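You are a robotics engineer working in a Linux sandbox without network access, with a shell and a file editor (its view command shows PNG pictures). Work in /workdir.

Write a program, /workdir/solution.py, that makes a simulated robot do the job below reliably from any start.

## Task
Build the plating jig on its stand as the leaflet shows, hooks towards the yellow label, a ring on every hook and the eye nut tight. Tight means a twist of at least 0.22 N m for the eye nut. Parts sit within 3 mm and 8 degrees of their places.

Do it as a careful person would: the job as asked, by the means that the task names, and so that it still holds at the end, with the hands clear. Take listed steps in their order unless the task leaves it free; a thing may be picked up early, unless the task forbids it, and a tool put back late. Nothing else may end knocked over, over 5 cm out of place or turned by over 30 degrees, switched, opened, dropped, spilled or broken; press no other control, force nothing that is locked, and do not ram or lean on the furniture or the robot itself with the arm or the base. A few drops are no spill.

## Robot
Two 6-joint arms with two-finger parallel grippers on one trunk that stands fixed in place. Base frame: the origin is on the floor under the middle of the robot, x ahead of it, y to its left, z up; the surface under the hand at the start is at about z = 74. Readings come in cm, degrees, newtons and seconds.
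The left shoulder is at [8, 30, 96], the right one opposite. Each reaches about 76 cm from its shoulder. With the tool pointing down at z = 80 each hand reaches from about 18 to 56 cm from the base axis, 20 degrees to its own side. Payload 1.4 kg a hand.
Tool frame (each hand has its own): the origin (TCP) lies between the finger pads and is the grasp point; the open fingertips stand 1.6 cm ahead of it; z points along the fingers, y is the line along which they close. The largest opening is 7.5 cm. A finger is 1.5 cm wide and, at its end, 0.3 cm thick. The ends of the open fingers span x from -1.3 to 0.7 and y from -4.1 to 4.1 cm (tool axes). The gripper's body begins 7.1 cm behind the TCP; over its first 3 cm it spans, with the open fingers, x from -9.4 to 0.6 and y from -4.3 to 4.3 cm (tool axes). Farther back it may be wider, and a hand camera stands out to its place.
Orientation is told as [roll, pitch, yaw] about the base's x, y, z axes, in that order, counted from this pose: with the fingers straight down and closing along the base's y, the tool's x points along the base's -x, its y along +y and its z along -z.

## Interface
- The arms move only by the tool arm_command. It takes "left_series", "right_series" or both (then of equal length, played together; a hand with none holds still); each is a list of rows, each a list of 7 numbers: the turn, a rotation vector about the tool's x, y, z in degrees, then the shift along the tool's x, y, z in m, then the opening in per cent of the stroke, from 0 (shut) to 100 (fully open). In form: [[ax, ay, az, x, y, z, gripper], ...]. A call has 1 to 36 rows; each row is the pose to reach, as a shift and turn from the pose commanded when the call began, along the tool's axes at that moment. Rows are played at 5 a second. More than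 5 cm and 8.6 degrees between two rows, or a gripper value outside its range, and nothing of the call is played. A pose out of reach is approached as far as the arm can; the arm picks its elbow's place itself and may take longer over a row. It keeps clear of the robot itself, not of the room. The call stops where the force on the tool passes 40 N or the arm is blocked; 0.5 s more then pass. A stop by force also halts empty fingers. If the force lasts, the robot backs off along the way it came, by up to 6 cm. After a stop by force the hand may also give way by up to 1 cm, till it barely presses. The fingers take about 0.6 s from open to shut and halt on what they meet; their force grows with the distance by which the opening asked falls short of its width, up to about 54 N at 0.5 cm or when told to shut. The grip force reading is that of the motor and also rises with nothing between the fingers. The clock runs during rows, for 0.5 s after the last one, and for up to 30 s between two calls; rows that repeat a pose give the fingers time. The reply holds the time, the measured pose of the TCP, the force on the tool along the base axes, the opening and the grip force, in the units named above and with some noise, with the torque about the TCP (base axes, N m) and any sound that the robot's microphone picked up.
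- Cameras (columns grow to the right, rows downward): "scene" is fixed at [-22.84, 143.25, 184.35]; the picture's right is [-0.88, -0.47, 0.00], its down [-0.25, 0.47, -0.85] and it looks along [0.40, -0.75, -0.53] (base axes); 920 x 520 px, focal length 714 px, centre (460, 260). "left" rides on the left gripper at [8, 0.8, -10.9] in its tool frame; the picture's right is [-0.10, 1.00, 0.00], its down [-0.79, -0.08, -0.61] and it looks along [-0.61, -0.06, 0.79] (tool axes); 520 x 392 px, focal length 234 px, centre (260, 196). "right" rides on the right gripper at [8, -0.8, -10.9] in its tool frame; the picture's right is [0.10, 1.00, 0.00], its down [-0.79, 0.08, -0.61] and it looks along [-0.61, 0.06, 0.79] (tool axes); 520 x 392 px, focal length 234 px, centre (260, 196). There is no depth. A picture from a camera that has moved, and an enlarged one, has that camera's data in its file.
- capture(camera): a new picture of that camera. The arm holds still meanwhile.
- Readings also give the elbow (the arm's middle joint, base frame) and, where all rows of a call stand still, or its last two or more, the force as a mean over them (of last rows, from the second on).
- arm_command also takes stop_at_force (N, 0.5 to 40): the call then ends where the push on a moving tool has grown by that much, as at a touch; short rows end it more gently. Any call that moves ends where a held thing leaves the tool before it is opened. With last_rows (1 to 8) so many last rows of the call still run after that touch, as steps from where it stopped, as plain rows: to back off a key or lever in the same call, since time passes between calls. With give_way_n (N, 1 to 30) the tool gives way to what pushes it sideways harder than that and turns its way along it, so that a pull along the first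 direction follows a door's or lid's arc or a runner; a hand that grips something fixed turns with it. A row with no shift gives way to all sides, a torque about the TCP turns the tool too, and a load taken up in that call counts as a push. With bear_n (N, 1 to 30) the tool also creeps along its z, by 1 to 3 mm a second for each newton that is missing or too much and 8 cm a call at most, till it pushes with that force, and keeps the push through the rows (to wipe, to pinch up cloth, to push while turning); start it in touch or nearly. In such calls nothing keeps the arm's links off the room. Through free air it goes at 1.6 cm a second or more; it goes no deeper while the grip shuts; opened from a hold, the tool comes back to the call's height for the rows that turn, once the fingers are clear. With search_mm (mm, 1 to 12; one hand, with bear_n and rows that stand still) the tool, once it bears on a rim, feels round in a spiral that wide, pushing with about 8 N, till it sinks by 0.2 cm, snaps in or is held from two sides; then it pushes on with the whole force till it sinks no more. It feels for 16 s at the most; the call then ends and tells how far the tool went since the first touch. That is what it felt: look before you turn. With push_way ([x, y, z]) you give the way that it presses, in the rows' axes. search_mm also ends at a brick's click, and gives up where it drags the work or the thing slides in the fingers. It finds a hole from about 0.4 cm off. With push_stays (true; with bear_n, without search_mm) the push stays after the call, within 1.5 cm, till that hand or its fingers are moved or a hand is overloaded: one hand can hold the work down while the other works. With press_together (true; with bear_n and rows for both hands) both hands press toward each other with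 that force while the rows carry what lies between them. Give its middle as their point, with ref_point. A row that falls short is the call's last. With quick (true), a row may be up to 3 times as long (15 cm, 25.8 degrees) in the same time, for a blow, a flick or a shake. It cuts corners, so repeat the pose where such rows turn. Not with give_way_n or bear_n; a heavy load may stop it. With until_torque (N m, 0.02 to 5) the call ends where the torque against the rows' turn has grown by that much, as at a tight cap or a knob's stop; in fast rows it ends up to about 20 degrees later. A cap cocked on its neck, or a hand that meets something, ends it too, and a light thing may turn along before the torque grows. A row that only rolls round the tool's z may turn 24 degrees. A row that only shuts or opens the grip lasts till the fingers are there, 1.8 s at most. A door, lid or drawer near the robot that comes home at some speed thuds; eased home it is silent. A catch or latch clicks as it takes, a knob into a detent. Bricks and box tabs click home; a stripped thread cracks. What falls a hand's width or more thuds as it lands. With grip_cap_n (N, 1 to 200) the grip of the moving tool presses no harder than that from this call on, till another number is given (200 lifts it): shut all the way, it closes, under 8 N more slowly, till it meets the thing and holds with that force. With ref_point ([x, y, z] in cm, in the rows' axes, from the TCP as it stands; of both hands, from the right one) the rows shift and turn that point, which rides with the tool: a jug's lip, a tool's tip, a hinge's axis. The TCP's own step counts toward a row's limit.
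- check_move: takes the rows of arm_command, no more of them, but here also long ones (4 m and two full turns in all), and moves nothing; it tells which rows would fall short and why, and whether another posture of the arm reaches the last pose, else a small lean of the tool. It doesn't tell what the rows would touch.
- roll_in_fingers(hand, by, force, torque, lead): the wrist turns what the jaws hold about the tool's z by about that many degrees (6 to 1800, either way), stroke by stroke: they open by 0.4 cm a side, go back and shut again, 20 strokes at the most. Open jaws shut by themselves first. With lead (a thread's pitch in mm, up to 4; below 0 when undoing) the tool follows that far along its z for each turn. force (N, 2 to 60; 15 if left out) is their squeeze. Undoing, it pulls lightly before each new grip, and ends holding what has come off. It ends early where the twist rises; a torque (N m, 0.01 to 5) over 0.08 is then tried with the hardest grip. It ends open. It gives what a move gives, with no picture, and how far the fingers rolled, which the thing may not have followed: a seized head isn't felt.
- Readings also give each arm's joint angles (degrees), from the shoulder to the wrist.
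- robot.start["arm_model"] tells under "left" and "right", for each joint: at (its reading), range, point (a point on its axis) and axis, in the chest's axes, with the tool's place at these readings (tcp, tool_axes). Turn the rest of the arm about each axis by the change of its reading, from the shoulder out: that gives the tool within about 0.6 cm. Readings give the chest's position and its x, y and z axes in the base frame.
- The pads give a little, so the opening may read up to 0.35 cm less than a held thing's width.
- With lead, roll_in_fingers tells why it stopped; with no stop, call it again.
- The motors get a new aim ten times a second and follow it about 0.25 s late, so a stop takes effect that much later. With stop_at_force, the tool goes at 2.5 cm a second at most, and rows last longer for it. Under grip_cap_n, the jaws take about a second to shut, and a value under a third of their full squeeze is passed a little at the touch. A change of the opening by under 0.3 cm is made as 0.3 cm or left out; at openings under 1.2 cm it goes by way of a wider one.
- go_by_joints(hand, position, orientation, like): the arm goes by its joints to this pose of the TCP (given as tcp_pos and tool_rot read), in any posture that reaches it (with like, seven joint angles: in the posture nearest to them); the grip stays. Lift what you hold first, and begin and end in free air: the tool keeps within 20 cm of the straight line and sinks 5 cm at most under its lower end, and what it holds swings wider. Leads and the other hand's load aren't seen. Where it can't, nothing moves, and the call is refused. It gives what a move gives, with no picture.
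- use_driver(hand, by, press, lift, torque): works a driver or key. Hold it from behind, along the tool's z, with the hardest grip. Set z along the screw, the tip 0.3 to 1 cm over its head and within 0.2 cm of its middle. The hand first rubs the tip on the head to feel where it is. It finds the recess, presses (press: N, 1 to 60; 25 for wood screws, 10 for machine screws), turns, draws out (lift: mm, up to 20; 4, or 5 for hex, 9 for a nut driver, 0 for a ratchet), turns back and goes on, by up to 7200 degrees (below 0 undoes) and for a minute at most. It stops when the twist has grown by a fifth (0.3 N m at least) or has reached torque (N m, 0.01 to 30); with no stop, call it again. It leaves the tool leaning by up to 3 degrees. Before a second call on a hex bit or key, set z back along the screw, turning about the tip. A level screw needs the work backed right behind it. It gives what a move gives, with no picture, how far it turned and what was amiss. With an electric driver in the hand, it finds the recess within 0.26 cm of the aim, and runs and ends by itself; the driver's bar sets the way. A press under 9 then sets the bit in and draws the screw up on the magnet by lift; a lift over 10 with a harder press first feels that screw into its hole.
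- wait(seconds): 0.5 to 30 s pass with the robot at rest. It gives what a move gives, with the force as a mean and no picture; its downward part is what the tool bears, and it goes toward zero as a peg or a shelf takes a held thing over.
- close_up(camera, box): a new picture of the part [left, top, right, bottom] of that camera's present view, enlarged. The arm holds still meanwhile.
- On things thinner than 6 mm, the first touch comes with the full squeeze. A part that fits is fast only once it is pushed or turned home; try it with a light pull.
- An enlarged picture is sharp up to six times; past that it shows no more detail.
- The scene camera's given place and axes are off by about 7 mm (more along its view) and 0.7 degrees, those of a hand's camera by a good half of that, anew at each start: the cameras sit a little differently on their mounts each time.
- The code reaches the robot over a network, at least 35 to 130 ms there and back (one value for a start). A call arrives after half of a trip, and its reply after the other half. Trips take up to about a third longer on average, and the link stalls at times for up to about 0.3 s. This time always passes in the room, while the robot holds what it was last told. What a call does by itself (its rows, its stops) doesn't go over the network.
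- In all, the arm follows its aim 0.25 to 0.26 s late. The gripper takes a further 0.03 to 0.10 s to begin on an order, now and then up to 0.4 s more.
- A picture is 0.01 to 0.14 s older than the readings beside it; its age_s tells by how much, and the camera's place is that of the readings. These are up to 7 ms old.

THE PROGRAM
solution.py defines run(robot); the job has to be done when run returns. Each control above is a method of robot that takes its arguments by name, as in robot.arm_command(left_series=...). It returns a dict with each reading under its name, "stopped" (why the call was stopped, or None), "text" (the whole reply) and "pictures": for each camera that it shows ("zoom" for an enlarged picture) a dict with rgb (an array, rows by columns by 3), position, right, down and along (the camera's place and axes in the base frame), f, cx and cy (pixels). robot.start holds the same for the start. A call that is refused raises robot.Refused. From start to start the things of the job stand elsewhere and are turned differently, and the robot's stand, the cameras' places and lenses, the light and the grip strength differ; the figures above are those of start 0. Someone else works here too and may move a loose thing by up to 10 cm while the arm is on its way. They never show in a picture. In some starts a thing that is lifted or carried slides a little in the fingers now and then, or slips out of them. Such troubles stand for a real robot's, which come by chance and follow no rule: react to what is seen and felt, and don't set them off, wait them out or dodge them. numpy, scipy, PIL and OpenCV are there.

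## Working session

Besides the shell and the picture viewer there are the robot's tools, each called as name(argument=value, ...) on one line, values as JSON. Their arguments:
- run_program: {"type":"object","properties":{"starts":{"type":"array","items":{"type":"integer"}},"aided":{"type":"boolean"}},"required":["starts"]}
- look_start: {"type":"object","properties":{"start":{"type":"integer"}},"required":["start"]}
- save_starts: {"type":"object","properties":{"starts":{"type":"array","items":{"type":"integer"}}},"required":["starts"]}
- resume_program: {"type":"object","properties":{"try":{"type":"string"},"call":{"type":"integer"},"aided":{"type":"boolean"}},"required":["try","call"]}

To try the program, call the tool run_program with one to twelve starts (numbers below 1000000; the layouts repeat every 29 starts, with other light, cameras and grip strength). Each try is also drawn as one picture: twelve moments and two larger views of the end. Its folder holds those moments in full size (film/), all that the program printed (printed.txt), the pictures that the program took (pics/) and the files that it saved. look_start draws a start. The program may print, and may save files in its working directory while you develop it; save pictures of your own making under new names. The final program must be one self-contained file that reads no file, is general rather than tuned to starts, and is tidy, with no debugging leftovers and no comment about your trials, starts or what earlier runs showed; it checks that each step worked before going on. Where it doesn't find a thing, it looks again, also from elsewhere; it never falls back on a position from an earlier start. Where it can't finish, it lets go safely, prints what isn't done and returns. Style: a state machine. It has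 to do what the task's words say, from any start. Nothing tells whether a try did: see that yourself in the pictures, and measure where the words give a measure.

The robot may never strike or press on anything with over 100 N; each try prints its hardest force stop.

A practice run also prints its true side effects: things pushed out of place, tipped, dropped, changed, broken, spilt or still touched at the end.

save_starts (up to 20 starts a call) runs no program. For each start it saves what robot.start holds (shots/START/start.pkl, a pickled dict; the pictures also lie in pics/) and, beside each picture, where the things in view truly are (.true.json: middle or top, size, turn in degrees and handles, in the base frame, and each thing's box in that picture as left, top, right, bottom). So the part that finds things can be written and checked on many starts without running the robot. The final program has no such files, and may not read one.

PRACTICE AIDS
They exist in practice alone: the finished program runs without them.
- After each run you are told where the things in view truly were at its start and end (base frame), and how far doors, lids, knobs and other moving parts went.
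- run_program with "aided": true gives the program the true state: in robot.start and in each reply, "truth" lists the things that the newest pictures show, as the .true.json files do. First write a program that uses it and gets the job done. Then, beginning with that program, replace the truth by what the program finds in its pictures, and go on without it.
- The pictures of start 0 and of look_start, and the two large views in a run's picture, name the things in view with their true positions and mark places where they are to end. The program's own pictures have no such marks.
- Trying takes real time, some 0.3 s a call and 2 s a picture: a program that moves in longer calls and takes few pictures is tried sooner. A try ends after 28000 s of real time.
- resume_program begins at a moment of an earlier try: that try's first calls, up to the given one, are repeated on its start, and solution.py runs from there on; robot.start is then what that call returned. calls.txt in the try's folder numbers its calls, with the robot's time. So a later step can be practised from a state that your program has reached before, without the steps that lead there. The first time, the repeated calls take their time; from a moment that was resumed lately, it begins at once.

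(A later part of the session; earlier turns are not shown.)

```bash
cd /workdir; cat src/e_bench*
```

```text
# ---------------------------------------------------------------- finding things

LEVEL = spread(0, 0, 0.04, 0.15, 0.15, 0)
ANYWHERE = spread(4.0, 4.0, 0, 0, 0, 5.0)
FIXED = spread(0.4, 0.4, 0.05, 0.1, 0.1, 0.7)
IN_SLOT = spread(0.15, 0.08, 0.04, 2.0, 5.0, 2.0)
GUESSED = {"rack": spread(0.4, 0.4, 0, 0, 0, 2.5), "leaflet": spread(1.5, 3.0, 0.5, 0.5, 2.0, 5.0),
           "nut": spread(0.7, 0.7, 0, 0, 0, 24.0)}
WANTED = {"stand": 1, "leaflet": 1, "tube": 3, "bar": 3, "nut": 1, "washer": 1, "rack": 1}
FACING_ROBOT = ("stand", "leaflet", "rack")


def resting(kind, fallen=False):
    """Poses in which a kind of thing rests on a level at z = 0."""
    flat = [shift(z=0.21) @ turn("y", 90)]
    upright = {"tube": [shift(z=TUBE_LENGTH / 2)], "washer": [shift(z=WASHER_HEIGHT / 2)]}
    toppled = {"tube": [shift(z=1.4) @ turn("x", 90)], "nut": [shift(z=1.2) @ turn("y", 101)],
               "bar": [shift(z=HUB_HEIGHT) @ turn("x", 180), shift(z=1.4) @ turn("y", 90)]}
    poses = flat if kind in RING_KINDS else upright.get(kind, [np.eye(4)])
    return poses + toppled.get(kind, []) if fallen else poses


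def hook_evidence(view, T):
    """How clearly bare metal shows where the hooks of a bar at T would be, and not beside them."""
    points = np.array([[(x, place + aside, z) for place in HOOK_PLACES for x, z in HOOK_PROFILE[1:4]]
                       for aside in (0, -1.0, 1.0)])
    metal = lookup(view.paint_map("steel", 1), view.project(carry(T, points)))
    return np.mean(metal[0] - metal[1:].mean(0))


class Template:
    """Points on a resting thing that show its paints, and points beside it that should not."""

    def __init__(self, kind, rest):
        self.kind, self.rest = kind, rest
        parts = [(SHAPES[ring], T) for ring, T in RING_SLOTS[::-1]] if kind == "rack" else [(SHAPES[kind], rest)]
        inner, paints = [], []
        for shape, T in parts:
            for points, paint in shape.pieces:
                count = 1 if paint == "mirror" else int(6 + np.ptp(points, axis=0).max())
                mix = RANDOM.dirichlet(np.full(len(points), 0.12 if count > 1 else 50), count)
                inner += list(carry(T, 0.9 * mix @ points + 0.1 * points.mean(0)))
                paints += ["steel" if paint == "mirror" else paint] * count
            if shape.wire:
                line = carry(T, shape.wire[0][::3])
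                line = line[line[:, 2] > 2.6] if kind == "rack" else line
                inner, paints = inner + list(line), paints + [shape.wire[2]] * len(line)
        self.inner, self.paints = np.array(inner), np.array(paints)
        self.source = np.repeat(np.arange(len(inner)), 12)
        room = 0.4 + parts[0][0].slim
        outer = self.inner[self.source] + RANDOM.normal(size=(len(self.source), 3)) * room * [1.5, 1.5, 0.5]
        distance = np.min([shape.distance(carry(inverse(T), outer)) for shape, T in parts], 0)
        beside = RANDOM.permutation(np.flatnonzero((distance > 0.7 * room) & (outer[:, 2] > 0)))[:len(inner) + 20]
        self.outer, self.source = outer[beside], self.source[beside]

    def likeness(self, view, places):
        """How well the picture matches at each place: x, y and yaw on the table."""
        T = shift(places[:, 0], places[:, 1], TABLE) @ turn("z", places[:, 2])
        inner, outer = view.project(carry(T, self.inner)), view.project(carry(T, self.outer))
        score = np.zeros(len(places))
        for paint in set(self.paints):
            image, own = view.paint_map(paint, 1), self.paints == paint
            weight = 0.25 if paint == "steel" and self.kind == "bar" else 1.0
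            seen = (lookup(image, inner[:, own]) * view.inside(inner[:, own], 0)).mean(1)
            score += weight * (seen - lookup(image, outer[:, own[self.source]]).mean(1))
        if self.kind in FACING_ROBOT:
            return score / len(set(self.paints))
        return score * (0.4 + 0.6 * ramp(lookup(view.paint_map("table", 8), outer).mean(1), 0.1, 0.4))

    def guesses(self, view, known):
        """Likely poses, best first, grown from pixels of the first paint that no known thing explains."""
        paint = self.paints[0]
        shown = view.paint_map(paint, 1) > 0.5
        if self.kind not in FACING_ROBOT:
            shown &= view.paint_map(paint, 16) < 0.7
        pixels = RANDOM.permutation(np.argwhere(shown))[:6000, ::-1] + 0.5
        ground = view.on_level(pixels, TABLE)
        pixels = pixels[(ground[:, 0] > 15) & (np.linalg.norm(ground - view.eye, axis=1) < 150)]
        for shape, T in known:
            pixels = pixels[np.isinf(first_hits(view, pixels, shape, T)).all(1)]
        if len(pixels) < 5:
            return []
        _, cell, crowd = np.unique(pixels // 12, axis=0, return_inverse=True, return_counts=True)
        chance = (0.1 + lookup(view.paint_map("table", 16), pixels[None])[0]) / crowd[cell.ravel()] ** 0.7
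        pixels = RANDOM.choice(pixels, 2500, p=chance / chance.sum())
        anchors = RANDOM.choice(self.inner[self.paints == paint], len(pixels))
        widest = {"stand": 12, "rack": 12, "leaflet": 35}.get(self.kind, 180)
        yaws = RANDOM.uniform(-widest, widest, len(pixels))
        places = np.c_[(view.on_level(pixels, TABLE + anchors[:, 2:])
                        - carry(turn("z", yaws), anchors[:, None])[:, 0])[:, :2], yaws]
        sway = 40 / SHAPES[self.kind].radius
        for size in (1.0, 0.6, 0.4, 0.25, 0.15, 0):
            score = self.likeness(view, places) - (places[:, 0] < 15) - (places[:, 0] > 95)
            places, score, best = places[np.argsort(-score)], np.sort(score)[::-1], []
            while len(places) and len(best) < 8 and score[0] > 0.15:
                best.append(places[0])
                far = np.linalg.norm(places[:, :2] - places[0, :2], axis=1) > 2.0
                places, score = places[far], score[far]
            if not best:
                return []
            places = np.repeat(best, 80, 0) + RANDOM.normal(size=(80 * len(best), 3)) * size * [1, 1, sway]
            if self.kind == "bar":
                places[::3, 2] += 180
            places = np.vstack([best, places])
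        best = np.array(best)
        best = best[self.likeness(view, best) > {"rack": 0.15, "leaflet": 0.4}.get(self.kind, 0.28)]
        return [shift(x, y, TABLE) @ turn("z", yaw) @ self.rest for x, y, yaw in best]


class LeafletTemplate(Template):
    """The leaflet is told by its foot: paper above, table before it, and no paper beside it."""

    def __init__(self, kind, rest):
        self.kind, self.rest, lean = kind, rest, turn("y", 30)
        self.inner = carry(lean, block((0,), np.linspace(-19.5, 19.5, 27), (0.6, 2.0)))
        self.paints = np.full(len(self.inner), "paper")
        self.face = carry(lean, block((0,), (-20, -10, 0, 10, 20), np.linspace(3, 29, 8)))
        self.beside = carry(lean, block((0,), (-23, 23), np.linspace(1, 12, 6)))
        self.before = block((-1.5,), np.linspace(-19.5, 19.5, 27), (0,))

    def likeness(self, view, places):
        T = shift(places[:, 0], places[:, 1], TABLE) @ turn("z", places[:, 2])

        def shown(points, paint):
            pixels = view.project(carry(T, points))
            return lookup(view.paint_map(paint, 4), pixels) * view.inside(pixels, 0)

        foot = shown(self.inner, "paper").reshape(len(T), -1, 2).mean(2) * shown(self.before, "table")
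        return foot.mean(1) + 0.4 * (shown(self.face, "paper").mean(1) - shown(self.beside, "paper").mean(1))


class Bench:
    """The two hands, the things on the table, and looking and moving among them."""

    def __init__(self, robot):
        self.belief, self.things, self.templates, self.surveyed = Belief(), [], {}, False
        self.hands = [Hand(robot, self.belief, side) for side in SIDES]
        self.chest = shift(*robot.start["chest position"]) @ shift(6)
        for hand in self.hands:
            view = View(hand.first_picture, hand.camera, hand.cast)
            self.learn_cast(hand, view)
            self.fit_fingers(hand, view)

    def other(self, hand):
        return self.hands[hand is self.hands[0]]

    def all_of(self, kind):
        return [thing for thing in self.things if thing.kind == kind and not thing.lost]

    def solids(self, *left_out):
        return [(thing.shape, thing.world()) for thing in self.things if not thing.lost and thing not in left_out]

    def hiders(self, *left_out):
        return self.solids(*left_out) + [part for hand in self.hands for part in hand.parts()]

    # ------------------------------------------------------------ looking

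    def learn_cast(self, hand, view):
        seen, cast = colour_cast(view)
        if seen > hand.wood_seen:
            hand.wood_seen, hand.cast, view.cast, view.maps = seen, cast, cast, {}

    def fit_fingers(self, hand, view):
        shape, T = hand.parts()[0]
        fit = Fit(view, shape, T, self.solids(), self.belief.relative(hand.tool, hand.camera, T[:3, 3])[1])
        if fit.quality > 0.7 and fit.surprise < 25:
            self.belief.absorb(hand.tool, hand.camera, fit)

    def trial(self, view, thing):
        view.refresh()
        T = thing.world()
        return Fit(view, thing.shape, T, self.hiders(thing), self.belief.relative(thing, view.frame, T[:3, 3])[1])

    def fit(self, view, thing, least=0.5, fewest=14):
        """Fits a thing in a picture, with its slack if need be, and takes a good fit in.

        Returns whether the fit was good, or None if too little of the thing shows.
        """
        saved = self.belief.covariance.copy()
        for share in (0, 1):
            thing.stir(share)
            for hand in self.hands:
                self.belief.loosen(hand.tool, hand.wobble() * 3 * share * (view.frame is hand.camera))
            thing.last_fit = fit = self.trial(view, thing)
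            if fit.count >= fewest and fit.quality > least - 0.1 * (thing.kind in RING_KINDS) and fit.surprise < 20:
                for frame in (thing, thing.parent):
                    if getattr(frame, "guessed", False):
                        self.belief.loosen(frame, in_own_axes(ANYWHERE, pose(frame.T[:3, :3], (0, 0, 0))))
                        frame.guessed = False
                self.belief.absorb(thing, view.frame, fit)
                return True
        self.belief.covariance = saved
        return False if fit.count >= fewest else None

    def zoom_box(self, hand, points, margin):
        """The part of a hand's picture that holds the points with a margin in cm; None if that is all of it."""
        view = View(hand.first_picture, hand.camera, hand.cast)
        pixels = view.project(points)
        pad = margin * view.focal / np.maximum(view.local(points)[:, 2:], 5)
        low, high = np.clip((pixels - pad).min(0), 0, view.size), np.clip((pixels + pad).max(0), 0, view.size)
        size = view.size * max(((high - low) / view.size).max(), 1 / 5)
        corner = np.clip((low + high - size) / 2, 0, view.size - size)
        return None if size[0] > 0.85 * view.size[0] else np.r_[corner, corner + size].round().astype(int).tolist()

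    def look(self, hand, things, points=None, margin=1.2):
        """One enlarged picture of the things (or of these points), and for each whether it was there."""
        if points is None:
            points = np.vstack([carry(thing.world(), thing.shape.corners) for thing in things])
        view = hand.picture(self.zoom_box(hand, points, margin))
        return [self.fit(view, thing) for thing in things]

    def missing(self):
        counts = dict(WANTED, **{kind: 4 for kind in RING_KINDS if self.all_of("rack")})
        return [kind for kind, count in counts.items() if len(self.all_of(kind)) < count]

    def scan(self, hand, fallen=False):
        """A wide picture: refits what is known and looks for what is missing."""
        view = hand.picture()
        self.learn_cast(hand, view)
        for thing in self.all_of("stand") + self.all_of("bar") + self.all_of("tube"):
            thing.stir(0.15)
            self.fit(view, thing, 0.7, 40)
        for kind in self.missing():
            for index, rest in enumerate(resting(kind, fallen)):
                if (kind, index) not in self.templates:
                    self.templates[kind, index] = (LeafletTemplate if kind == "leaflet" else Template)(kind, rest)
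                view.refresh()
                guesses = self.templates[kind, index].guesses(view, self.hiders()) if kind in self.missing() else []
                for seen in [inverse(view.camera) @ T for T in guesses[:5]]:
                    if kind in self.missing():
                        self.try_guess(hand, view, kind, rest, hand.camera.world() @ seen)

    def try_guess(self, hand, view, kind, rest, T):
        """Accepts a guessed thing if its outline fits, also in an enlarged picture, and if it has room."""
        view.refresh()
        ground = T @ inverse(rest)
        T = shift(*view.on_level(view.project(ground[:3, 3]), TABLE)) @ turn("z", azimuth_of(ground[:, 0])) @ rest
        if self.crowded(kind, T):
            return
        doubt, slack = (in_own_axes(each, rest) for each in (LEVEL + GUESSED.get(kind, ON_TABLE), ON_TABLE))
        saved, known = self.belief.snapshot(), list(self.things)
        twins = [thing for thing in self.all_of(kind) if thing.parent is None and apart(thing.world(), T)[0] < 4]
        thing = twins[0] if twins else Thing(self.belief, kind, None, T, doubt)
        thing.put(None, T, doubt, FIXED if kind in FACING_ROBOT else slack)
        thing.guessed = True
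        self.things += [] if twins else [thing]
        found = self.confirm_rack(hand, thing) if kind == "rack" else self.confirm(hand, view, thing)
        if not found or self.crowded(kind, thing.world(), thing):
            self.things = known
            self.belief.restore(saved)

    def crowded(self, kind, T, *left_out):
        middle = T[None, :3, 3] + [0, 0, 0.3]
        return any(shape.distance(carry(inverse(place), middle))[0] < (-0.2 if kind in RING_KINDS else 0.5)
                   for shape, place in self.solids(*left_out))

    def confirm(self, hand, view, thing):
        view.refresh()
        T = thing.world()
        if thing.kind in FACING_ROBOT:
            return self.fit(view, thing, 0.65, 60)
        shown, whole = (len(outline(view, thing.shape, T, others, 2.0)[0]) for others in (self.hiders(thing), []))
        if shown < 0.7 * whole or view.inside(view.project(carry(T, thing.shape.corners)), 0).mean() < 0.8:
            return False
        if whole > 100 and self.trial(view, thing).quality < 0.45:
            return False
        view = hand.picture(self.zoom_box(hand, carry(T, thing.shape.corners), 1.2))
        if thing.kind == "bar":
            seen = self.trial(view, thing).pose
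            lead = hook_evidence(view, seen) - hook_evidence(view, seen @ turn("z", 180))
            if abs(lead) < 0.15:
                return False
            thing.T = T @ turn("z", 180 * (lead < 0))
        return self.fit(view, thing, 0.62)

    def confirm_rack(self, hand, rack):
        rings = [Thing(self.belief, kind, rack, slot, IN_SLOT) for kind, slot in RING_SLOTS[::-1]]
        self.things += rings
        seen = self.look(hand, rings)
        return all(seen[:4]) and sum(map(bool, seen)) >= 9

    # ------------------------------------------------------------ keeping clear

    def clearance(self, hand, joints, opening=None, left_out=(), loaded=False, alone=False):
        """Least room, up to 3 cm, round arm and hand (and load, if asked) at each set of joint angles."""
        frames = hand.frames(np.atleast_2d(joints))
        balls = hand_balls(hand.sign)
        if loaded and hand.load is not None:
            carried = load_balls(hand.load.kind)
            balls = np.vstack([balls, np.c_[carry(hand.load.T, carried[:, :3]), carried[:, 3:]]])
        opening = np.reshape(max(hand.width, hand.opening) if opening is None else opening, (-1, 1, 1))
        centres = carry(frames[-1], balls[:, :3]) + opening / 2 * balls[:, 5:] * frames[-1][:, None, :3, 1]
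        centres = np.concatenate([centres] + [carry(frames[k], part[:, :3]) for k, part in ARM_BALLS.items()], 1)
        sizes = np.vstack([balls[:, 3:5]] + [part[:, 3:5] for part in ARM_BALLS.values()]).sum(1)
        radii = np.broadcast_to(sizes, centres.shape[:2])
        room = np.minimum(centres[..., 2] - TABLE - radii + TIP_ALLOWANCE * (sizes < 0.25), 3.0)
        low, high = centres.min((0, 1)) - 9, centres.max((0, 1)) + 9
        for shape, T in self.solids(hand.load, *left_out) + [(CHEST, self.chest)] + self.unknown_space():
            corners = carry(T, shape.corners)
            if np.all(corners.max(0) > low) and np.all(corners.min(0) < high):
                local = carry(inverse(T), centres)
                near = (np.abs(local - shape.middle) - shape.corners[-1] + shape.middle).max(-1) < radii + room
                if near.any():
                    room[near] = np.minimum(room[near], shape.distance(local[near]) - radii[near])
        if not alone:
            theirs = self.other(hand).bulk()
            gaps = (cdist(centres.reshape(-1, 3), theirs[:, :3]) - theirs[:, 3]).min(1)
            room = np.minimum(room, gaps.reshape(room.shape) - radii)
        return room.min(1)

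    def unknown_space(self):
        """Room that may hold tall things which have not been found yet."""
        depth = 41 if not self.all_of("stand") else 58 if not self.all_of("leaflet") else None
        fog = [] if depth is None else [(FOG, shift(depth, 0, TABLE))]
        return [] if self.surveyed else fog + [(MIST, shift(z=TABLE))]

    def route(self, hand, goal, margin=1.5):
        """Waypoints in joint angles to the goal: the shortest free way on a random map."""
        def room(joints):
            return self.clearance(hand, joints, loaded=True)

        ends = np.array([hand.joints, goal])
        at_ends = room(ends)

        def free(a, b):
            way = np.linspace(a, b, int(np.abs(b - a) @ [1, 1, 0.8, 0.5, 0.4, 0.25] / 1.2) + 2)
            needed = np.minimum((at_ends - 0.15 + 0.08 * cdist(way, ends)).min(1), margin)
            return np.all(room(way) >= needed)

        if free(*ends):
            return ends[1:]
        for width in (12, 20, 35, 50):
            nodes = ends[0] + RANDOM.uniform(-0.1, 1.1, (120, 1)).clip(0, 1) * (ends[1] - ends[0])
            nodes = nodes + RANDOM.normal(size=(120, 6)) * width * RANDOM.uniform(0.4, 1.2, (120, 1)) - [0, width / 2, 0, 0, 0, 0]
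            nodes = nodes[hand.solve(hand.frames(nodes)[-1])[1] > 3]
            nodes = np.vstack([ends, nodes[(room(nodes) > margin + 0.5) & (np.abs(nodes[:, 0]) < 100) & (nodes[:, 2] > 25)]])
            lengths = cdist(*[nodes * [1, 1, 0.8, 0.6, 0.6, 0.4]] * 2) + 10
            lengths[0, 1] = lengths[1, 0] = 0
            checked = set()
            for _ in range(80):
                total, before = shortest_path(lengths, indices=1, return_predecessors=True)
                if np.isinf(total[0]):
                    break
                way = [0]
                while way[-1] != 1:
                    way.append(before[way[-1]])
                for a, b in zip(way, way[1:]):
                    if (a, b) not in checked and not free(nodes[a], nodes[b]):
                        lengths[a, b] = lengths[b, a] = 0
                        break
                    checked.add((a, b))
                else:
                    return nodes[way[1:]]
        return None

    def make_room(self, hand, poses):
        """Parks the other hand if it is in the way at any of these tool poses."""
        joints = hand.solve(np.asarray(poses))[0]
        if np.any(self.clearance(hand, joints, loaded=True) < self.clearance(hand, joints, loaded=True, alone=True)):
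            self.park(self.other(hand))

    def travel(self, hand, T, insist=True):
        """Takes a hand to T through free air; if it insists, the other hand gives way."""
        hand.anchor()
        goal, spare = hand.solve(T)
        if spare < 0:
            raise Trouble("a pose is out of reach")
        path = self.route(hand, goal)
        if path is None and insist:
            self.park(self.other(hand))
            path = self.route(hand, goal)
        if path is None:
            raise Trouble("there is no free way")
        if not hand.follow(path, 1.0 if hand.load is None else 0.8):
            raise Trouble(f"the arm was stopped: {hand.reply['stopped']}")

    def park(self, hand):
        if np.abs(PARKED - hand.joints).max() > 5:
            self.travel(hand, hand.frames(PARKED)[-1], insist=False)

    def go_and_see(self, hand, points, distances, elevations, azimuths=None, left_out=(), alone=False):
        """Takes a camera to the nearest free place from which the points show; says whether there is one."""
        count, target = 400, points.mean(0)
        if azimuths is None:
            azimuths = azimuth_of(target - hand.origin[:3, 3]) + np.array([-50, 50])
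        limits = np.array([azimuths, elevations, distances], float)
        azimuth, elevation, distance = RANDOM.uniform(*limits.T, (count, 3)).T
        eyes = target - (turn("z", azimuth) @ turn("y", elevation))[:, :3, 0] * distance[:, None]
        poses = shift(*eyes.T) @ pointing(azimuth, 68 - elevation) @ shift(*-hand.camera.T[:3, 3])
        blockers = self.solids(*left_out) + ([] if alone else self.other(hand).parts())

        def shows(eye, shapes):
            depths = [shape.depths(carry(inverse(T), eye), (points - eye) @ T[:3, :3]).min(1) for shape, T in shapes]
            return np.mean(np.min(depths + [np.ones(len(points))], 0) > 0.97) > 0.7

        view = View(hand.first_picture, hand.camera, hand.cast)
        sight = target - view.eye
        now = azimuth_of(sight), -math.degrees(math.asin(unit(sight)[2])), np.linalg.norm(sight)
        if (np.all(np.abs(now - limits.mean(1)) < np.ptp(limits, axis=1) / 2 + 3) and view.local(target)[2] > 0
                and view.inside(view.project(points), 30).all() and shows(view.eye, blockers + hand.parts())):
            return True
        joints, spare = hand.solve(poses)
        usable = np.flatnonzero(spare > 5)
        usable = usable[np.argsort(np.abs(joints[usable] - hand.joints).max(1))][:100]
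        for k in usable[self.clearance(hand, joints[usable], alone=alone) > 2.5] if len(usable) else []:
            if shows(eyes[k], blockers):
                if alone:
                    self.make_room(hand, [poses[k]])
                self.travel(hand, poses[k], insist=alone)
                return True
        return False


TIP_ALLOWANCE = 0.5
FOG = Shape([(block((0, 60), (-70, 70), (0, 27)), "unknown")])
MIST = Shape([(block((18, 100), (-70, 110), (0, 7)), "unknown")])
PARKED = np.array([-30.0, -45, 120, 72, 90, 0])
```

```bash
cd /workdir; cat src/f_plan*
```

```text
# ---------------------------------------------------------------- grasps, places and plans

STAND_OFF, GAPE, LET_GO, LIFT = 4.0, 2.0, 1.0, 3.0
WIDE_GAPE, NUT_PILOT = 5.4, 0.65
Hold = namedtuple("Hold", "pose width cost lifts")
Plan = namedtuple("Plan", "hand thing grasp hold berth")


def hold(point, azimuth, pitch, spot, width, cost=0.0, lifts=True):
    """A grasp, in the thing's frame, that brings a spot (x, z) of the tool to the point."""
    return Hold(shift(*point) @ pointing(azimuth, pitch) @ shift(-spot[0], 0, -spot[1]), width, cost, lifts)


def low_tip(pitch):
    """The spot of the fingertip that comes nearest to the table."""
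    return 0.6 * min(pitch / 30, 1), 1.6


def bar_holds():
    """By the hub from the hooks' side, to build with; by the hub otherwise, to turn; by an arm or hook, to drag."""
    holds = [hold((-0.55 * side, 0, 0.25 + 1.17 * math.sin(math.radians(pitch))), 90 - 90 * side, pitch,
                  (-0.55, 1.6), 2.8, 0.2) for side in (1, -1) for pitch in (30, 44, 47, 50, 53)]
    for azimuth in (90, -90):
        holds += [hold((0, 0, 0.3), azimuth, pitch, low_tip(pitch), 2.8) for pitch in (0, 15, 30, 45)]
        holds += [hold((0, y, 0.3), azimuth, pitch, low_tip(pitch), 1.04, 0.5, False)
                  for y in (-9.5, -6.5, 6.5, 9.5) for pitch in (15, 30, 45)]
    return holds + [hold((-2.6, y, 0.05), 0, pitch, low_tip(pitch), 0.56, 1.0, False)
                    for y in HOOK_PLACES for pitch in (35, 50)]


def ring_holds(kind):
    """Pinches of the wire: skewed about it, leaning along it, and more or less deep between the fingers."""
    line, thickness, _ = SHAPES[kind].wire
    places = (-0.7, 0, 0.7) if kind == "triangle ring" else (0,)
    upright = itertools.product(places, range(-45, 46, 15), range(-60, 61, 20), (0.75, 1.0))
    lying = itertools.product((0,), (-90, -75, -60, 60, 75, 90), (-45, -25, 0, 25, 45), (1.35,))
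    holds = []
    for along, twist, lean, depth in itertools.chain(upright, lying):
        T = (turn("x", 180) @ shift(0, along, -line[:, 2].min()) @ turn("y", twist) @ pointing(90, lean)
             @ shift(0.1, 0, -depth))
        if hand_shape(2 * thickness + 0.35).distance(carry(inverse(T), line)).min() > thickness - 0.02:
            cost = (twist / 60) ** 2 + (lean / 110) ** 2 + 1.2 * (depth - 0.75)
            holds.append(Hold(T, 2 * thickness, cost, True))
    return holds


HOLDS = {
    "tube": [hold((0, 0, z), 0, pitch, (0, 0.9), 2.8) for pitch in (0, 25, 45, 52, 58, 64) for z in (1.0, 1.5)],
    "bar": bar_holds(),
    "washer": [hold((0, 0, -WASHER_HEIGHT / 2), 0, pitch, low_tip(pitch), 2.8, pitch / 100)
               for pitch in (0, 20, 35, 42, 50, 55)],
    "nut": [hold((0, 0, EYE_CENTRE), azimuth, pitch, (0, 0.2), width, cost)
            for azimuth, width, cost in ((90, 0.7, 0), (0, 3.4, 1.5)) for pitch in (25, 40, 48, 54, 57)],
    **{kind: ring_holds(kind) for kind in RING_KINDS},
}


def symmetries(kind):
    """Turns after which a thing looks the same."""
    if kind in RING_KINDS:
        spins, flip = turn("x", np.arange(0, 360, 120 if kind == "triangle ring" else 15)), turn("z", 180)
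    elif kind in ("tube", "washer"):
        spins, flip = turn("z", np.arange(0, 360, 12)), turn("x", 180)
    else:
        return turn("z", [0, 180] if kind == "nut" else [0])
    return np.concatenate([spins, spins @ flip])


class Berth:
    """A place for a thing on an anchor (None: the table), the poses that will do there, and the way in.

    The way is a list of moves of the goal in the anchor's frame, from the stand-off to where the hand lets go.
    """

    def __init__(self, kind, anchor, rest, way, slack, goals=None, costs=0.0):
        self.kind, self.anchor, self.rest, self.way, self.slack = kind, anchor, rest, np.array(way), slack
        self.goals, self.costs = rest @ symmetries(kind) if goals is None else goals, costs
        self.thing = None

    def base(self):
        return np.eye(4) if self.anchor is None else self.anchor.world()


def post_berths(stand):
    """The places on the post, from the bottom up; entry is the rise at which a part clears the stud."""
    berths, level = [], PLATE_TOP
    for kind in ("tube", "bar") * 3 + ("washer", "nut"):
        bottom, top = SHAPES[kind].corners[[0, -1], 2]
        rest, entry = shift(z=level - bottom), STUD_TOP - level
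        way = shift(z=np.r_[entry + 1.8, np.linspace(entry, 0, int(entry / 5) + 2)])
        slack = spread(0.05, 0.05, 0.1, 1.5, 1.5, 2.5)
        berth = Berth(kind, stand, rest, way, slack)
        if kind == "nut":
            berth.way = shift(z=[entry + 1.8, entry, entry - NUT_PILOT])
            berth.goals, berth.slack = rest @ turn("z", np.arange(0, 360, 5)), spread(0.03, 0.03, 0.2, 0.7, 0.7, 15)
        berth.entry = entry
        berths.append(berth)
        level += top - bottom
    return berths


def hook_berths(bar, kind):
    """The places of a bar's four rings; a ring may come in swung a little about its hook."""
    line, thickness, _ = SHAPES[kind].wire
    drop = 2.04 if kind == "triangle ring" else math.sqrt((line[0, 1] - thickness) ** 2 - 0.28 ** 2)
    rise = {"large ring": 1.8, "triangle ring": 2.0, "small ring": 1.65}[kind]
    way = shift([-3.3, -1.3, 0, 0, 0], 0, [rise, rise, rise, rise / 2, 0.15])
    swings, alike = np.array([0, -8, 8, -16, 16]), symmetries(kind)
    berths = []
    for place in HOOK_PLACES:
        hook = shift(DIP_X, place, DIP_Z)
        goals = (hook @ turn("y", swings) @ shift(z=-drop))[:, None] @ alike
        berths.append(Berth(kind, bar, hook @ shift(z=-drop), way, spread(0.25, 0.1, 0.08, 4, 5, 8),
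                            goals.reshape(-1, 4, 4), np.repeat((swings / 20) ** 2, len(alike))))
    return berths


def table_berth(kind, rest, way=shift(z=[LIFT, 0.05])):
    return Berth(kind, None, rest, way, in_own_axes(ON_TABLE + LEVEL, pose(rest[:3, :3], (0, 0, 0))))


class Planner:
    """Rates grasps by the joints' spare travel and the room round the hand; below zero means impossible."""

    def __init__(self, bench):
        self.bench = bench

    def rate(self, hand, stages, costs, left_out=()):
        """Score of each candidate; a stage holds their tool poses and openings at one moment."""
        alive, spare, joints = np.flatnonzero(np.isfinite(costs)), np.full(len(costs), 25.0), []
        for tools, _ in stages:
            joints.append(np.zeros((len(costs), 6)))
            joints[-1][alive], left = hand.solve(tools[alive])
            spare[alive] = np.minimum(spare[alive], left)
            alive = alive[spare[alive] > 3]
        ease = 10 + 1.5 * np.sqrt(np.maximum(spare, 0) / 25) - costs
        alive = alive[np.argsort(-ease[alive] + RANDOM.uniform(0, 1, len(alive)))][:700]
        room = np.full(len(costs), 1.5)
        for (_, openings), angles in zip(stages, joints):
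            if len(alive):
                found = self.bench.clearance(hand, angles[alive], openings[alive], left_out, alone=True)
                room[alive] = np.minimum(room[alive], found)
                alive = alive[room[alive] > 0.2]
        score = np.full(len(costs), -np.inf)
        score[alive] = ease[alive] + 1.2 * np.log(room[alive])
        return score

    def picks(self, hand, thing, T, holds, wanted=True):
        """For each hold, the score of the best way to take the thing at T, and that grasp."""
        grasps = symmetries(thing.kind) @ np.array([hold.pose for hold in holds])[:, None]
        tools = (T @ grasps).reshape(-1, 4, 4)
        widths = np.repeat([hold.width for hold in holds], grasps.shape[1])
        costs = np.repeat(np.where(wanted, [hold.cost for hold in holds], np.inf), grasps.shape[1])
        lifts = np.repeat([LIFT * hold.lifts for hold in holds], grasps.shape[1])
        stages = [(tools, widths + GAPE), (tools @ shift(z=-STAND_OFF / 2), widths + GAPE),
                  (tools @ shift(z=-STAND_OFF), widths + GAPE), (shift(z=lifts) @ tools, widths)]
        score = self.rate(hand, stages, costs, [thing]).reshape(len(holds), -1)
        return score.max(1), grasps[np.arange(len(holds)), score.argmax(1)]

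    def places(self, hand, berth, holds, wanted=True, left_out=()):
        """For each hold, the score of the best way into the berth, and that goal."""
        goals = (berth.goals @ np.array([hold.pose for hold in holds])[:, None]).reshape(-1, 4, 4)
        widths = np.repeat([hold.width for hold in holds], len(berth.goals))
        costs = np.where(wanted, np.zeros(len(holds)), np.inf)[:, None] + berth.costs + np.zeros(len(berth.goals))
        way = berth.base() @ berth.way
        last = way[-1] @ goals
        stages = [(last, widths + LET_GO)] + [(move @ goals, widths) for move in way[:-1]]
        stages.append((last @ shift(z=-STAND_OFF), widths + LET_GO))
        score = self.rate(hand, stages, costs.ravel(), left_out).reshape(len(holds), -1)
        return score.max(1), berth.goals[score.argmax(1)]

    def direct(self, things, berths):
        """A plan that takes one of the things to one of the berths and leaves good plans for the other berths."""
        holds = HOLDS[berths[0].kind]
        scores, plans = np.full((len(berths), max(len(things), len(berths))), -100.0), {}
        for hand in self.bench.hands:
            picks = [self.picks(hand, thing, thing.world(), holds, [hold.lifts for hold in holds]) for thing in things]
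            wanted = np.any([np.isfinite(score) for score, _ in picks], 0)
            for row, berth in enumerate(berths if wanted.any() else []):
                placing = self.places(hand, berth, holds, wanted, things if len(things) == 1 else ())[0]
                for column, (picking, grasps) in enumerate(picks):
                    best = np.argmax(picking + placing)
                    if picking[best] + placing[best] > scores[row, column]:
                        scores[row, column] = picking[best] + placing[best]
                        plans[row, column] = Plan(hand, things[column], grasps[best], holds[best], berth)
        pairs = [pair for pair in zip(*linear_sum_assignment(-scores)) if pair in plans]
        return plans[max(pairs, key=scores.__getitem__)] if pairs else None

    def swing(self, hand, eye):
        """The pitch and the middle azimuth at which a hand best swings through a quarter turn round a point."""
        pitches, middles = (grid.ravel() for grid in np.meshgrid(np.arange(35, 76, 5), np.arange(-20, 21, 10)))
        middles = middles + azimuth_of(eye - hand.origin[:3, 3])
        stages = [(shift(*eye) @ pointing(middles + aside, pitches), np.full(len(pitches), WIDE_GAPE))
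                  for aside in (-50, 0, 50)]
        best = np.argmax(self.rate(hand, stages, np.abs(pitches - 55) / 100, self.bench.all_of("nut")))
        return pitches[best], middles[best]

    def free_spots(self, thing, count):
        """Resting poses with room round them, on the part of the table where the parts were seen."""
        rest, balls = resting(thing.kind)[0], load_balls(thing.kind)
        places = RANDOM.uniform([25, -35, -180], [65, 65, 180], (60 * count, 3))
        places = places[np.argsort(np.linalg.norm(places[:, :2] - thing.world()[:2, 3], axis=1)
                                   * RANDOM.uniform(0.3, 1, len(places)))]
        spots = shift(*places[:, :2].T, TABLE) @ turn("z", places[:, 2]) @ rest
        points = carry(spots, balls[:, :3])
        room = -(points[..., :2] @ self.bench.table_edges[:, :2].T + self.bench.table_edges[:, 2]).max(2) + 4
        for shape, T in self.bench.solids(thing):
            room = np.minimum(room, shape.distance(carry(inverse(T), points).reshape(-1, 3)).reshape(room.shape))
        return spots[(room - balls[:, 3]).min(1) > 3.0][:count]

    def relay(self, thing, berth):
        """A plan that sets the thing down where a hand can then take it to the berth."""
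        holds, hands = HOLDS[thing.kind], self.bench.hands
        lifts = np.array([hold.lifts for hold in holds])
        picks = [self.picks(hand, thing, thing.world(), holds, lifts) for hand in hands]
        ends = [self.places(hand, berth, holds, lifts, [thing])[0] for hand in hands]
        if not (np.isfinite(ends).any() and np.isfinite([score for score, _ in picks]).any()):
            return None
        found = []
        for spot in self.free_spots(thing, 150):
            onward = max((self.picks(hand, thing, spot, holds, np.isfinite(end))[0] + end).max()
                         for hand, end in zip(hands, ends))
            for hand, (picking, grasps) in zip(hands, picks) if onward > 0 else []:
                stop = table_berth(thing.kind, spot)
                total = picking + self.places(hand, stop, holds, np.isfinite(picking), [thing])[0]
                if total.max() > 0:
                    found.append((onward + total.max(), Plan(hand, thing, grasps[total.argmax()],
                                                             holds[total.argmax()], stop)))
            if len(found) >= 6:
                break
        return max(found, key=lambda entry: entry[0])[1] if found else None

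    def drag(self, thing):
        """A plan that pulls a far thing along the table towards the robot."""
        holds, T, balls = HOLDS[thing.kind], thing.world(), load_balls(thing.kind)
        for length, aside, hand in itertools.product((12, 7, 4), (0, 25, -25), self.bench.hands):
            picking, grasps = self.picks(hand, thing, T, holds)
            pull = length * turn("z", azimuth_of(hand.origin[:3, 3] - T[:3, 3]) + aside)[:3, 0]
            stop = table_berth(thing.kind, shift(*pull) @ T, shift(*np.outer(-pull, [0.6, 0.3, 0])))
            swept = carry(stop.way @ stop.rest, balls[:, :3]).reshape(-1, 3)
            if min(shape.distance(carry(inverse(place), swept)).min() for shape, place in self.bench.solids(thing)) > 2:
                total = picking + self.places(hand, stop, holds, np.isfinite(picking), [thing])[0]
                if total.max() > 0:
                    return Plan(hand, thing, grasps[total.argmax()], holds[total.argmax()]._replace(lifts=False), stop)
        return None
```

```bash
cd /workdir; cat src/g_job*
```

```text
# ---------------------------------------------------------------- the job

FIRST_LOOKOUTS = ((52, 15), (52, 45), (52, -10))
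LOOKOUTS = ((-17, 5), (-15, 35), (8, 33), (0, 0), (-15, -26), (2, -28), (10, -10), (-22, -8), (12, 14), (-5, 20))
IN_GRIP = spread(0.12, 0.03, 0.12, 1.0, 2.0, 1.0)
RING_IN_GRIP = spread(0.15, 0.04, 0.15, 5.0, 4.0, 3.0)
SLIDING = spread(0.4, 0.05, 0.4, 5.0, 10.0, 4.0)
MOST_STEPS = 500
THREAD_LEAD, TIGHT_TWIST = 0.2, 0.4


class Builder:
    """The state machine: each state does its step, checks it and returns the next state."""

    def __init__(self, robot):
        self.bench = Bench(robot)
        self.planner = Planner(self.bench)
        self.berths, self.given_up, self.plan, self.goal, self.escape = [], [], None, None, []
        self.troubles = self.searches = self.strokes = self.stops = 0
        self.tight = False

    def run(self, state):
        for _ in range(MOST_STEPS):
            if state is None:
                return
            try:
                state = state()
            except Trouble as trouble:
                print(f"{state.__name__}: {trouble}")
                self.troubles += 1
                state = self.recover if self.troubles < 12 else self.finish

    # ------------------------------------------------------------ finding

    def near_stand(self, offset):
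        return self.bench.all_of("stand")[0].world()[:2, 3] + offset

    def scan_spot(self, spot, fallen):
        """Scans a part of the table with a hand that can see it."""
        x, y = spot
        points = block((x - 4, x + 4), (y - 4, y + 4), (TABLE + 1,))
        for hand in self.bench.hands[::1 if y > 5 else -1]:
            self.bench.park(self.bench.other(hand))
            if self.bench.go_and_see(hand, points, (30, 42) if fallen else (38, 52), (40, 75) if x > 45 else (58, 80),
                                     left_out=() if self.bench.surveyed else self.bench.things, alone=True):
                return self.bench.scan(hand, fallen)

    def survey(self):
        bench = self.bench
        for hand in bench.hands:
            if hand.pose()[2, 3] < TABLE + 20:
                hand.line(shift(-8, 0, 14) @ hand.pose(), 1.0)
                bench.park(hand)
        for spot in FIRST_LOOKOUTS * 3:
            if not bench.all_of("stand"):
                self.scan_spot(spot + 2 * RANDOM.normal(size=2), False)
        for count, offset in enumerate(LOOKOUTS * 3 * len(bench.all_of("stand"))):
            if count < 5 or bench.missing():
                self.scan_spot(self.near_stand(offset) + RANDOM.normal(size=2) * count / 8, False)
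        if not (bench.all_of("stand") and bench.all_of("leaflet")):
            return self.finish
        return self.begin

    def begin(self):
        corners = np.vstack([carry(T, shape.corners) for shape, T in self.bench.solids()])
        self.bench.surveyed, self.bench.table_edges = True, ConvexHull(corners[:, :2]).equations
        self.berths = post_berths(self.bench.all_of("stand")[0])
        return self.choose

    def seek(self, thing):
        """Looks from other sides for a thing that did not show where it should be."""
        for elevations, aside in (((25, 50), 0), ((45, 75), 25), ((25, 60), -25)):
            points = carry(thing.world(), thing.shape.corners)
            for hand in self.bench.hands[::1 if points[0, 1] > 5 else -1]:
                azimuths = azimuth_of(points[0] - hand.origin[:3, 3]) / 2 + aside + np.array([-25, 25])
                if hand.load is None and self.bench.go_and_see(hand, points, (24, 36), elevations, azimuths,
                                                               [thing, thing.parent], alone=True):
                    if self.bench.look(hand, [thing])[0]:
                        return True
                    break
        return False

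    def search(self):
        """Looks over the table, first where it was last, for a part that has moved or fallen."""
        kind = self.next_berths()[0].kind
        self.searches += 1
        lost = [thing.world()[:2, 3] for thing in self.bench.things if thing.lost and thing.kind == kind]
        for spot in lost[-1:] * 2 + [self.near_stand(offset) for offset in LOOKOUTS]:
            self.scan_spot(spot + 3 * RANDOM.normal(size=2), True)
            if self.loose(kind):
                break
        return self.choose

    # ------------------------------------------------------------ choosing

    def next_berths(self):
        """The empty berths of the leaflet's next step."""
        empty = [berth for berth in self.berths if berth.thing is None and berth not in self.given_up]
        return [berth for berth in empty if berth is empty[0] or berth.kind == empty[0].kind in RING_KINDS]

    def loose(self, kind):
        placed = [berth.thing for berth in self.berths]
        return [thing for thing in self.bench.all_of(kind) if thing not in placed]

    def choose(self):
        berths = self.next_berths()
        if not berths:
            return self.finish
        things = sorted(self.loose(berths[0].kind), key=lambda thing: thing.world()[0, 3])
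        if not things and self.searches < 2:
            return self.search
        ways = [lambda: self.planner.direct(things, berths)] * bool(things)
        ways += [lambda thing=thing: self.planner.relay(thing, berths[0]) for thing in things]
        ways += [lambda thing=thing: self.planner.drag(thing) for thing in things if thing.kind == "bar"]
        self.plan = next(filter(None, (way() for way in ways)), None)
        if self.plan is not None:
            return self.reach
        if berths[0].kind not in RING_KINDS:
            return self.finish
        self.given_up += berths
        return self.choose

    # ------------------------------------------------------------ picking

    def reach(self):
        hand, thing, grasp, hold, _ = self.plan
        hand.opening = hold.width + GAPE
        self.bench.make_room(hand, thing.world() @ grasp @ shift(z=[-STAND_OFF, 0]))
        self.bench.travel(hand, thing.world() @ grasp @ shift(z=-STAND_OFF))
        planned = thing.world() @ grasp
        thing.stir(0.3)
        if not self.bench.look(hand, [thing])[0]:
            thing.lost = not self.seek(thing)
            self.troubles += 1
            return self.choose
        distance, angle = apart(planned, thing.world() @ grasp)
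        return self.grasp if distance < 1.2 and angle < 10 else self.choose

    def grasp(self):
        hand, thing, grasp, hold, _ = self.plan
        T = thing.world() @ grasp
        hand.line(T @ shift(z=-1.5), 0.4)
        self.bench.look(hand, [thing])
        T = thing.world() @ grasp
        self.escape = [T @ shift(z=-STAND_OFF)]
        hand.line(T, 0.2, free=False)
        hand.settle(T, 1.2 * unit(unit(-T[:3, 2]) + [0, 0, 0.5]), np.array([0.2, 0.2, 0.2]))
        if np.linalg.norm(hand.miss(T)) > 0.6:
            raise Trouble(f"the fingers did not get round the {thing.kind}")
        error = step_of(inverse(hand.pose()) @ thing.world() @ grasp)
        width = hand.grip(0, 4)
        if not max(hold.width - 0.5, 0.05) < width < hold.width + 0.4:
            raise Trouble(f"the {thing.kind} is not between the fingers")
        held = nudge(error * [1, 0, 1, 0, 1, 0]) @ inverse(grasp)
        thing.put(hand.tool, held, in_own_axes(RING_IN_GRIP if thing.kind in RING_KINDS else IN_GRIP, held),
                  in_own_axes(SLIDING, held))
        hand.load, self.escape = thing, []
        if not hold.lifts:
            return self.pull
        hand.line(shift(z=LIFT) @ hand.pose(), 0.3)
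        self.bench.look(hand, [thing])
        return self.bring

    def pull(self):
        hand, berth = self.plan.hand, self.plan.berth
        self.goal = berth.rest
        hand.line(self.way_in()[-1], 0.25, free=False)
        return self.release

    # ------------------------------------------------------------ placing

    def way_in(self):
        """The tool's poses on the way into the berth, by the newest beliefs."""
        return self.plan.berth.base() @ self.plan.berth.way @ self.goal @ inverse(self.plan.thing.T)

    def bring(self):
        hand, thing, _, hold, berth = self.plan
        score, goals = self.planner.places(hand, berth, [hold._replace(pose=inverse(thing.T))])
        if score[0] < 0:
            return self.put_aside
        self.goal = goals[0]
        self.bench.make_room(hand, self.way_in()[:1])
        self.bench.travel(hand, self.way_in()[0])
        if berth.anchor is None:
            return self.set_down
        return self.hang if thing.kind in RING_KINDS else self.thread

    def watch(self, points, things, azimuths, elevations):
        """Looks at the things with both cameras; says for each whether one of them saw it."""
        hand, other = self.plan.hand, self.bench.other(self.plan.hand)
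        seen = [self.bench.look(hand, things, points)]
        if self.bench.go_and_see(other, points, (24, 36), elevations, azimuths, things):
            seen.append(self.bench.look(other, things, points))
        return np.any(np.array(seen, bool), 0)

    def watch_stud(self):
        hand, thing, _, _, berth = self.plan
        azimuths = np.sort(azimuth_of(hand.pose()[:, 2]) + hand.sign * np.array([50, 105]))
        points = carry(berth.base(), block((-0.7, 0.7), (-0.7, 0.7), (STUD_TOP - 2.5, STUD_TOP + 3)))
        return self.watch(points, [berth.anchor, thing], azimuths, (8, 35)).all()

    def thread(self):
        """Brings the part over the stud, then lowers it down the post."""
        hand, thing, _, _, berth = self.plan
        berth.anchor.stir(0.2)
        thing.stir(0.15)
        if not self.watch_stud():
            raise Trouble(f"the {thing.kind} does not show over the stud")
        tolerance = {"tube": 0.25, "bar": 0.15}.get(thing.kind, 0.08)
        for _ in range(3):
            T = self.on_post(berth.entry + 0.6)
            hand.line(T, 0.15)
            hand.settle(T, (0, 0, 1.2), np.array([tolerance, tolerance, 0.45]))
            self.watch_stud()
            if np.linalg.norm(hand.miss(self.on_post(0))[:2]) < 1.5 * tolerance:
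                break
        self.escape = [self.way_in()[0]]
        if thing.kind == "nut":
            self.lower(berth.entry - NUT_PILOT - 0.25, 0.08, 0.5)
            return self.let_nut_go
        self.lower(berth.entry - 1.0, 0.08, 0.6)
        self.bench.make_room(hand, self.way_in())
        if berth.entry > 3.4:
            self.lower(berth.entry - 3.4, 0.12, 0.7)
        for rise in berth.way[2:-1, 2, 3]:
            self.lower(rise, 0.35, 1.5)
        self.lower(0, 0.3, 0.4)
        return self.release

    def on_post(self, rise):
        """The tool's pose when the part is so high above its berth."""
        return self.plan.berth.base() @ shift(z=rise) @ self.goal @ inverse(self.plan.thing.T)

    def lower(self, rise, pace, tolerance):
        """Lowers the part; where it catches, stirs it with more and more pressure."""
        hand, T = self.plan.hand, self.on_post(rise)
        hand.line(T, pace, free=False)
        for radius, press in ((0.15, 0.7), (0.25, 1.5), (0.35, 2.0), (0.2, 4.0)):
            if hand.miss(T)[2] > tolerance:
                hand.stir_round(T, radius, press)
        if hand.miss(T)[2] > tolerance:
            raise Trouble(f"the {self.plan.thing.kind} does not go down the post")

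    def hang(self):
        hand, ring, _, _, berth = self.plan
        bar = berth.anchor
        bar.stir(0.6)
        ring.stir(0.15)
        self.bench.look(hand, [bar.parent, bar], carry(bar.world(), bar.shape.corners))
        points = np.vstack([carry(T, ring.shape.corners) for T in (ring.world(), berth.base() @ berth.rest)])
        if not self.bench.look(hand, [bar, ring], points)[0]:
            raise Trouble("the bar does not show")
        way = self.way_in()
        self.bench.make_room(hand, way)
        self.escape = [way[2], way[0]]
        hand.trace(between(hand.pose(), way[0] + 0.35 * (way[2] - way[0])), 0.2)
        hand.line(way[2], 0.12, free=False)
        hand.settle(way[2], -0.8 * berth.base()[:3, 0], np.array([0.25, 0.35, 0.4]))
        if np.linalg.norm(hand.miss(way[2])) > 0.6:
            raise Trouble(f"the {ring.kind} does not go over its hook")
        self.bench.look(hand, [bar, ring], points)
        hand.line(self.way_in()[-1], 0.12, free=False)
        return self.release

    def set_down(self):
        self.plan.thing.stir(0.15)
        self.bench.look(self.plan.hand, [self.plan.thing])
        self.plan.hand.line(self.way_in()[-1], 0.2, free=False)
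        return self.release

    def put_aside(self):
        """Sets the held part on a free spot of the table, to take it anew."""
        hand, thing, _, hold, _ = self.plan
        spots = self.planner.free_spots(thing, 40)
        lowest = (carry(thing.world(), load_balls(thing.kind)[:, :3])[:, 2] - load_balls(thing.kind)[:, 3]).min()
        as_held = pose(thing.world()[:3, :3], (0, 0, TABLE + thing.world()[2, 3] - lowest))
        for rest in list(spots) + [shift(*spot[:2, 3]) @ turn("z", 30 * RANDOM.normal()) @ as_held for spot in spots]:
            berth = table_berth(thing.kind, rest)
            if self.planner.places(hand, berth, [hold._replace(pose=inverse(thing.T))])[0][0] > 0:
                self.plan = self.plan._replace(berth=berth)
                return self.bring
        raise Trouble(f"there is no room for the {thing.kind}")

    def release(self):
        hand, thing, _, hold, berth = self.plan
        self.escape = [hand.pose() @ shift(z=-STAND_OFF)]
        hand.load, berth.thing = None, thing
        thing.put(berth.anchor, berth.rest, berth.slack)
        hand.grip(hold.width + LET_GO, 3)
        hand.line(self.escape.pop(), 0.25)
        return self.check

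    def check(self):
        hand, thing, _, _, berth = self.plan
        if thing.kind in RING_KINDS and berth.anchor is not None:
            berth.anchor.stir(0.6)
            seen = self.bench.look(hand, [berth.anchor, thing], carry(thing.world(), thing.shape.corners), 2.5)[1]
            seen = seen or self.seek(thing) or True
        else:
            seen = self.bench.look(hand, [thing])[0]
        if not (seen or self.seek(thing)):
            thing.lost, berth.thing = True, None
            raise Trouble(f"the {thing.kind} is not where it was put")
        if berth.anchor is not None:
            self.troubles = self.searches = 0
            if thing.kind == "bar":
                level = sum(each.kind == "bar" and each.thing is not None for each in self.berths) - 1
                after = self.berths.index(berth) + 1
                self.berths[after:after] = hook_berths(thing, RING_KINDS[level])
        return self.choose

    # ------------------------------------------------------------ the nut

    def round_stud(self, T, degrees, sink=0.0):
        """Poses that carry T clockwise round the stud while it sinks."""
        base, share = self.plan.berth.base(), np.linspace(0, 1, int(abs(degrees) / 4) + 2)
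        return base @ shift(z=-sink * share) @ turn("z", -degrees * share) @ inverse(base) @ T

    def let_nut_go(self):
        hand, nut, _, _, berth = self.plan
        seen = inverse(berth.base()) @ nut.world()
        hand.load, self.escape = None, []
        nut.put(berth.anchor, shift(z=STUD_TOP - NUT_PILOT) @ turn("z", azimuth_of(seen[:, 0])), berth.slack)
        hand.grip(WIDE_GAPE, 3)
        self.swing = self.planner.swing(hand, carry(nut.world(), (0, 0, EYE_CENTRE)))
        return self.wind

    def stroke(self):
        """Where the next stroke grips the nut's eye, flat or across, and how far it can turn from there."""
        nut, (pitch, middle) = self.plan.thing, self.swing
        back = (middle + 55 - azimuth_of(nut.world()[:, 0])) % 90
        eye = carry(self.plan.berth.base(), (0, 0, nut.T[2, 3] + EYE_CENTRE))
        return shift(*eye) @ pointing(middle + 55 - back, pitch) @ shift(z=-0.2), 100 - back

    def wind(self):
        """One stroke: the open hand swings back round the nut's eye, grips it and turns it."""
        hand, nut, _, _, berth = self.plan
        hand.anchor()
        hand.line(self.stroke()[0], 1.0)
        nut.stir(0.4)
        if not self.bench.look(hand, [berth.anchor, nut], carry(nut.world(), nut.shape.corners), 2.5)[1]:
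            raise Trouble("the nut does not show on the stud")
        T, degrees = self.stroke()
        distance, angle = apart(hand.pose(), T)
        if distance > 0.35 or angle > 5:
            hand.line(T, 0.5)
        else:
            T = shift(*-hand.miss(T)) @ hand.pose()
        print("nut", six(nut.T), "deg", degrees, "miss", hand.miss(T))
        if hand.grip(0, 3) < 0.3:
            raise Trouble("the nut is not between the fingers")
        before, near_seat = hand.pose(), nut.T[2, 3] < berth.rest[2, 3] + 0.2
        arc = self.round_stud(T, degrees, THREAD_LEAD * degrees / 360)
        ran = hand.trace(arc, 0.55 if near_seat else 0.9, free=False, press=1.0, until_torque=0.3)
        turned = (azimuth_of(before[:, 1]) - azimuth_of(hand.pose()[:, 1]) + 90) % 360 - 90
        print("  turned", turned, "w", hand.width, hand.reply[hand.side + "_wrist_torque"], hand.reply["stopped"])
        nut.T = shift(z=-THREAD_LEAD * turned / 360) @ nut.T @ turn("z", -turned)
        self.strokes += 1
        if not ran:
            return self.tighten
        hand.grip(WIDE_GAPE, 3)
        if self.strokes > 40:
            raise Trouble("the nut does not come tight")
        return self.wind

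    def tighten(self):
        hand, nut, _, _, berth = self.plan
        T = hand.pose()
        for degrees in range(2, 26, 2):
            hand.steer(hand.solve(self.round_stud(T, degrees)[[-1, -1, -1]])[0], free=False)
            print("   tighten", degrees, azimuth_of(T[:, 1]) - azimuth_of(hand.pose()[:, 1]), hand.reply[hand.side + "_wrist_torque"], hand.width)
            if hand.reply[hand.side + "_wrist_torque"][2] > 1.6:
                break
        hand.line(hand.pose(), 0.3, free=False)
        hand.grip(WIDE_GAPE, 3)
        berth.thing = nut
        hand.line(hand.pose() @ shift(z=-STAND_OFF), 0.3)
        self.bench.look(hand, [berth.anchor, nut], carry(nut.world(), nut.shape.corners), 2.5)
        return self.choose

    # ------------------------------------------------------------ when things go wrong, and the end

    def recover(self):
        """Backs out of a tight place, then goes on with the part if it is still held."""
        if self.plan is None:
            return self.choose if self.berths else self.survey
        hand, thing = self.plan.hand, self.plan.thing
        if hand.load is None and self.escape:
            hand.grip(self.plan.hold.width + GAPE, 3)
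        escape, self.escape = self.escape, []
        for T in escape:
            hand.line(T, 0.25, free=False)
        return self.choose if hand.load is None else self.bring

    def finish(self):
        for hand in self.bench.hands:
            try:
                self.bench.park(hand)
            except Trouble as trouble:
                print(f"the {hand.side} hand is not parked: {trouble}")
        print("not done:", [berth.kind for berth in self.berths if berth.thing is None])


def run(robot):
    builder = Builder(robot)
    builder.run(builder.survey)
```

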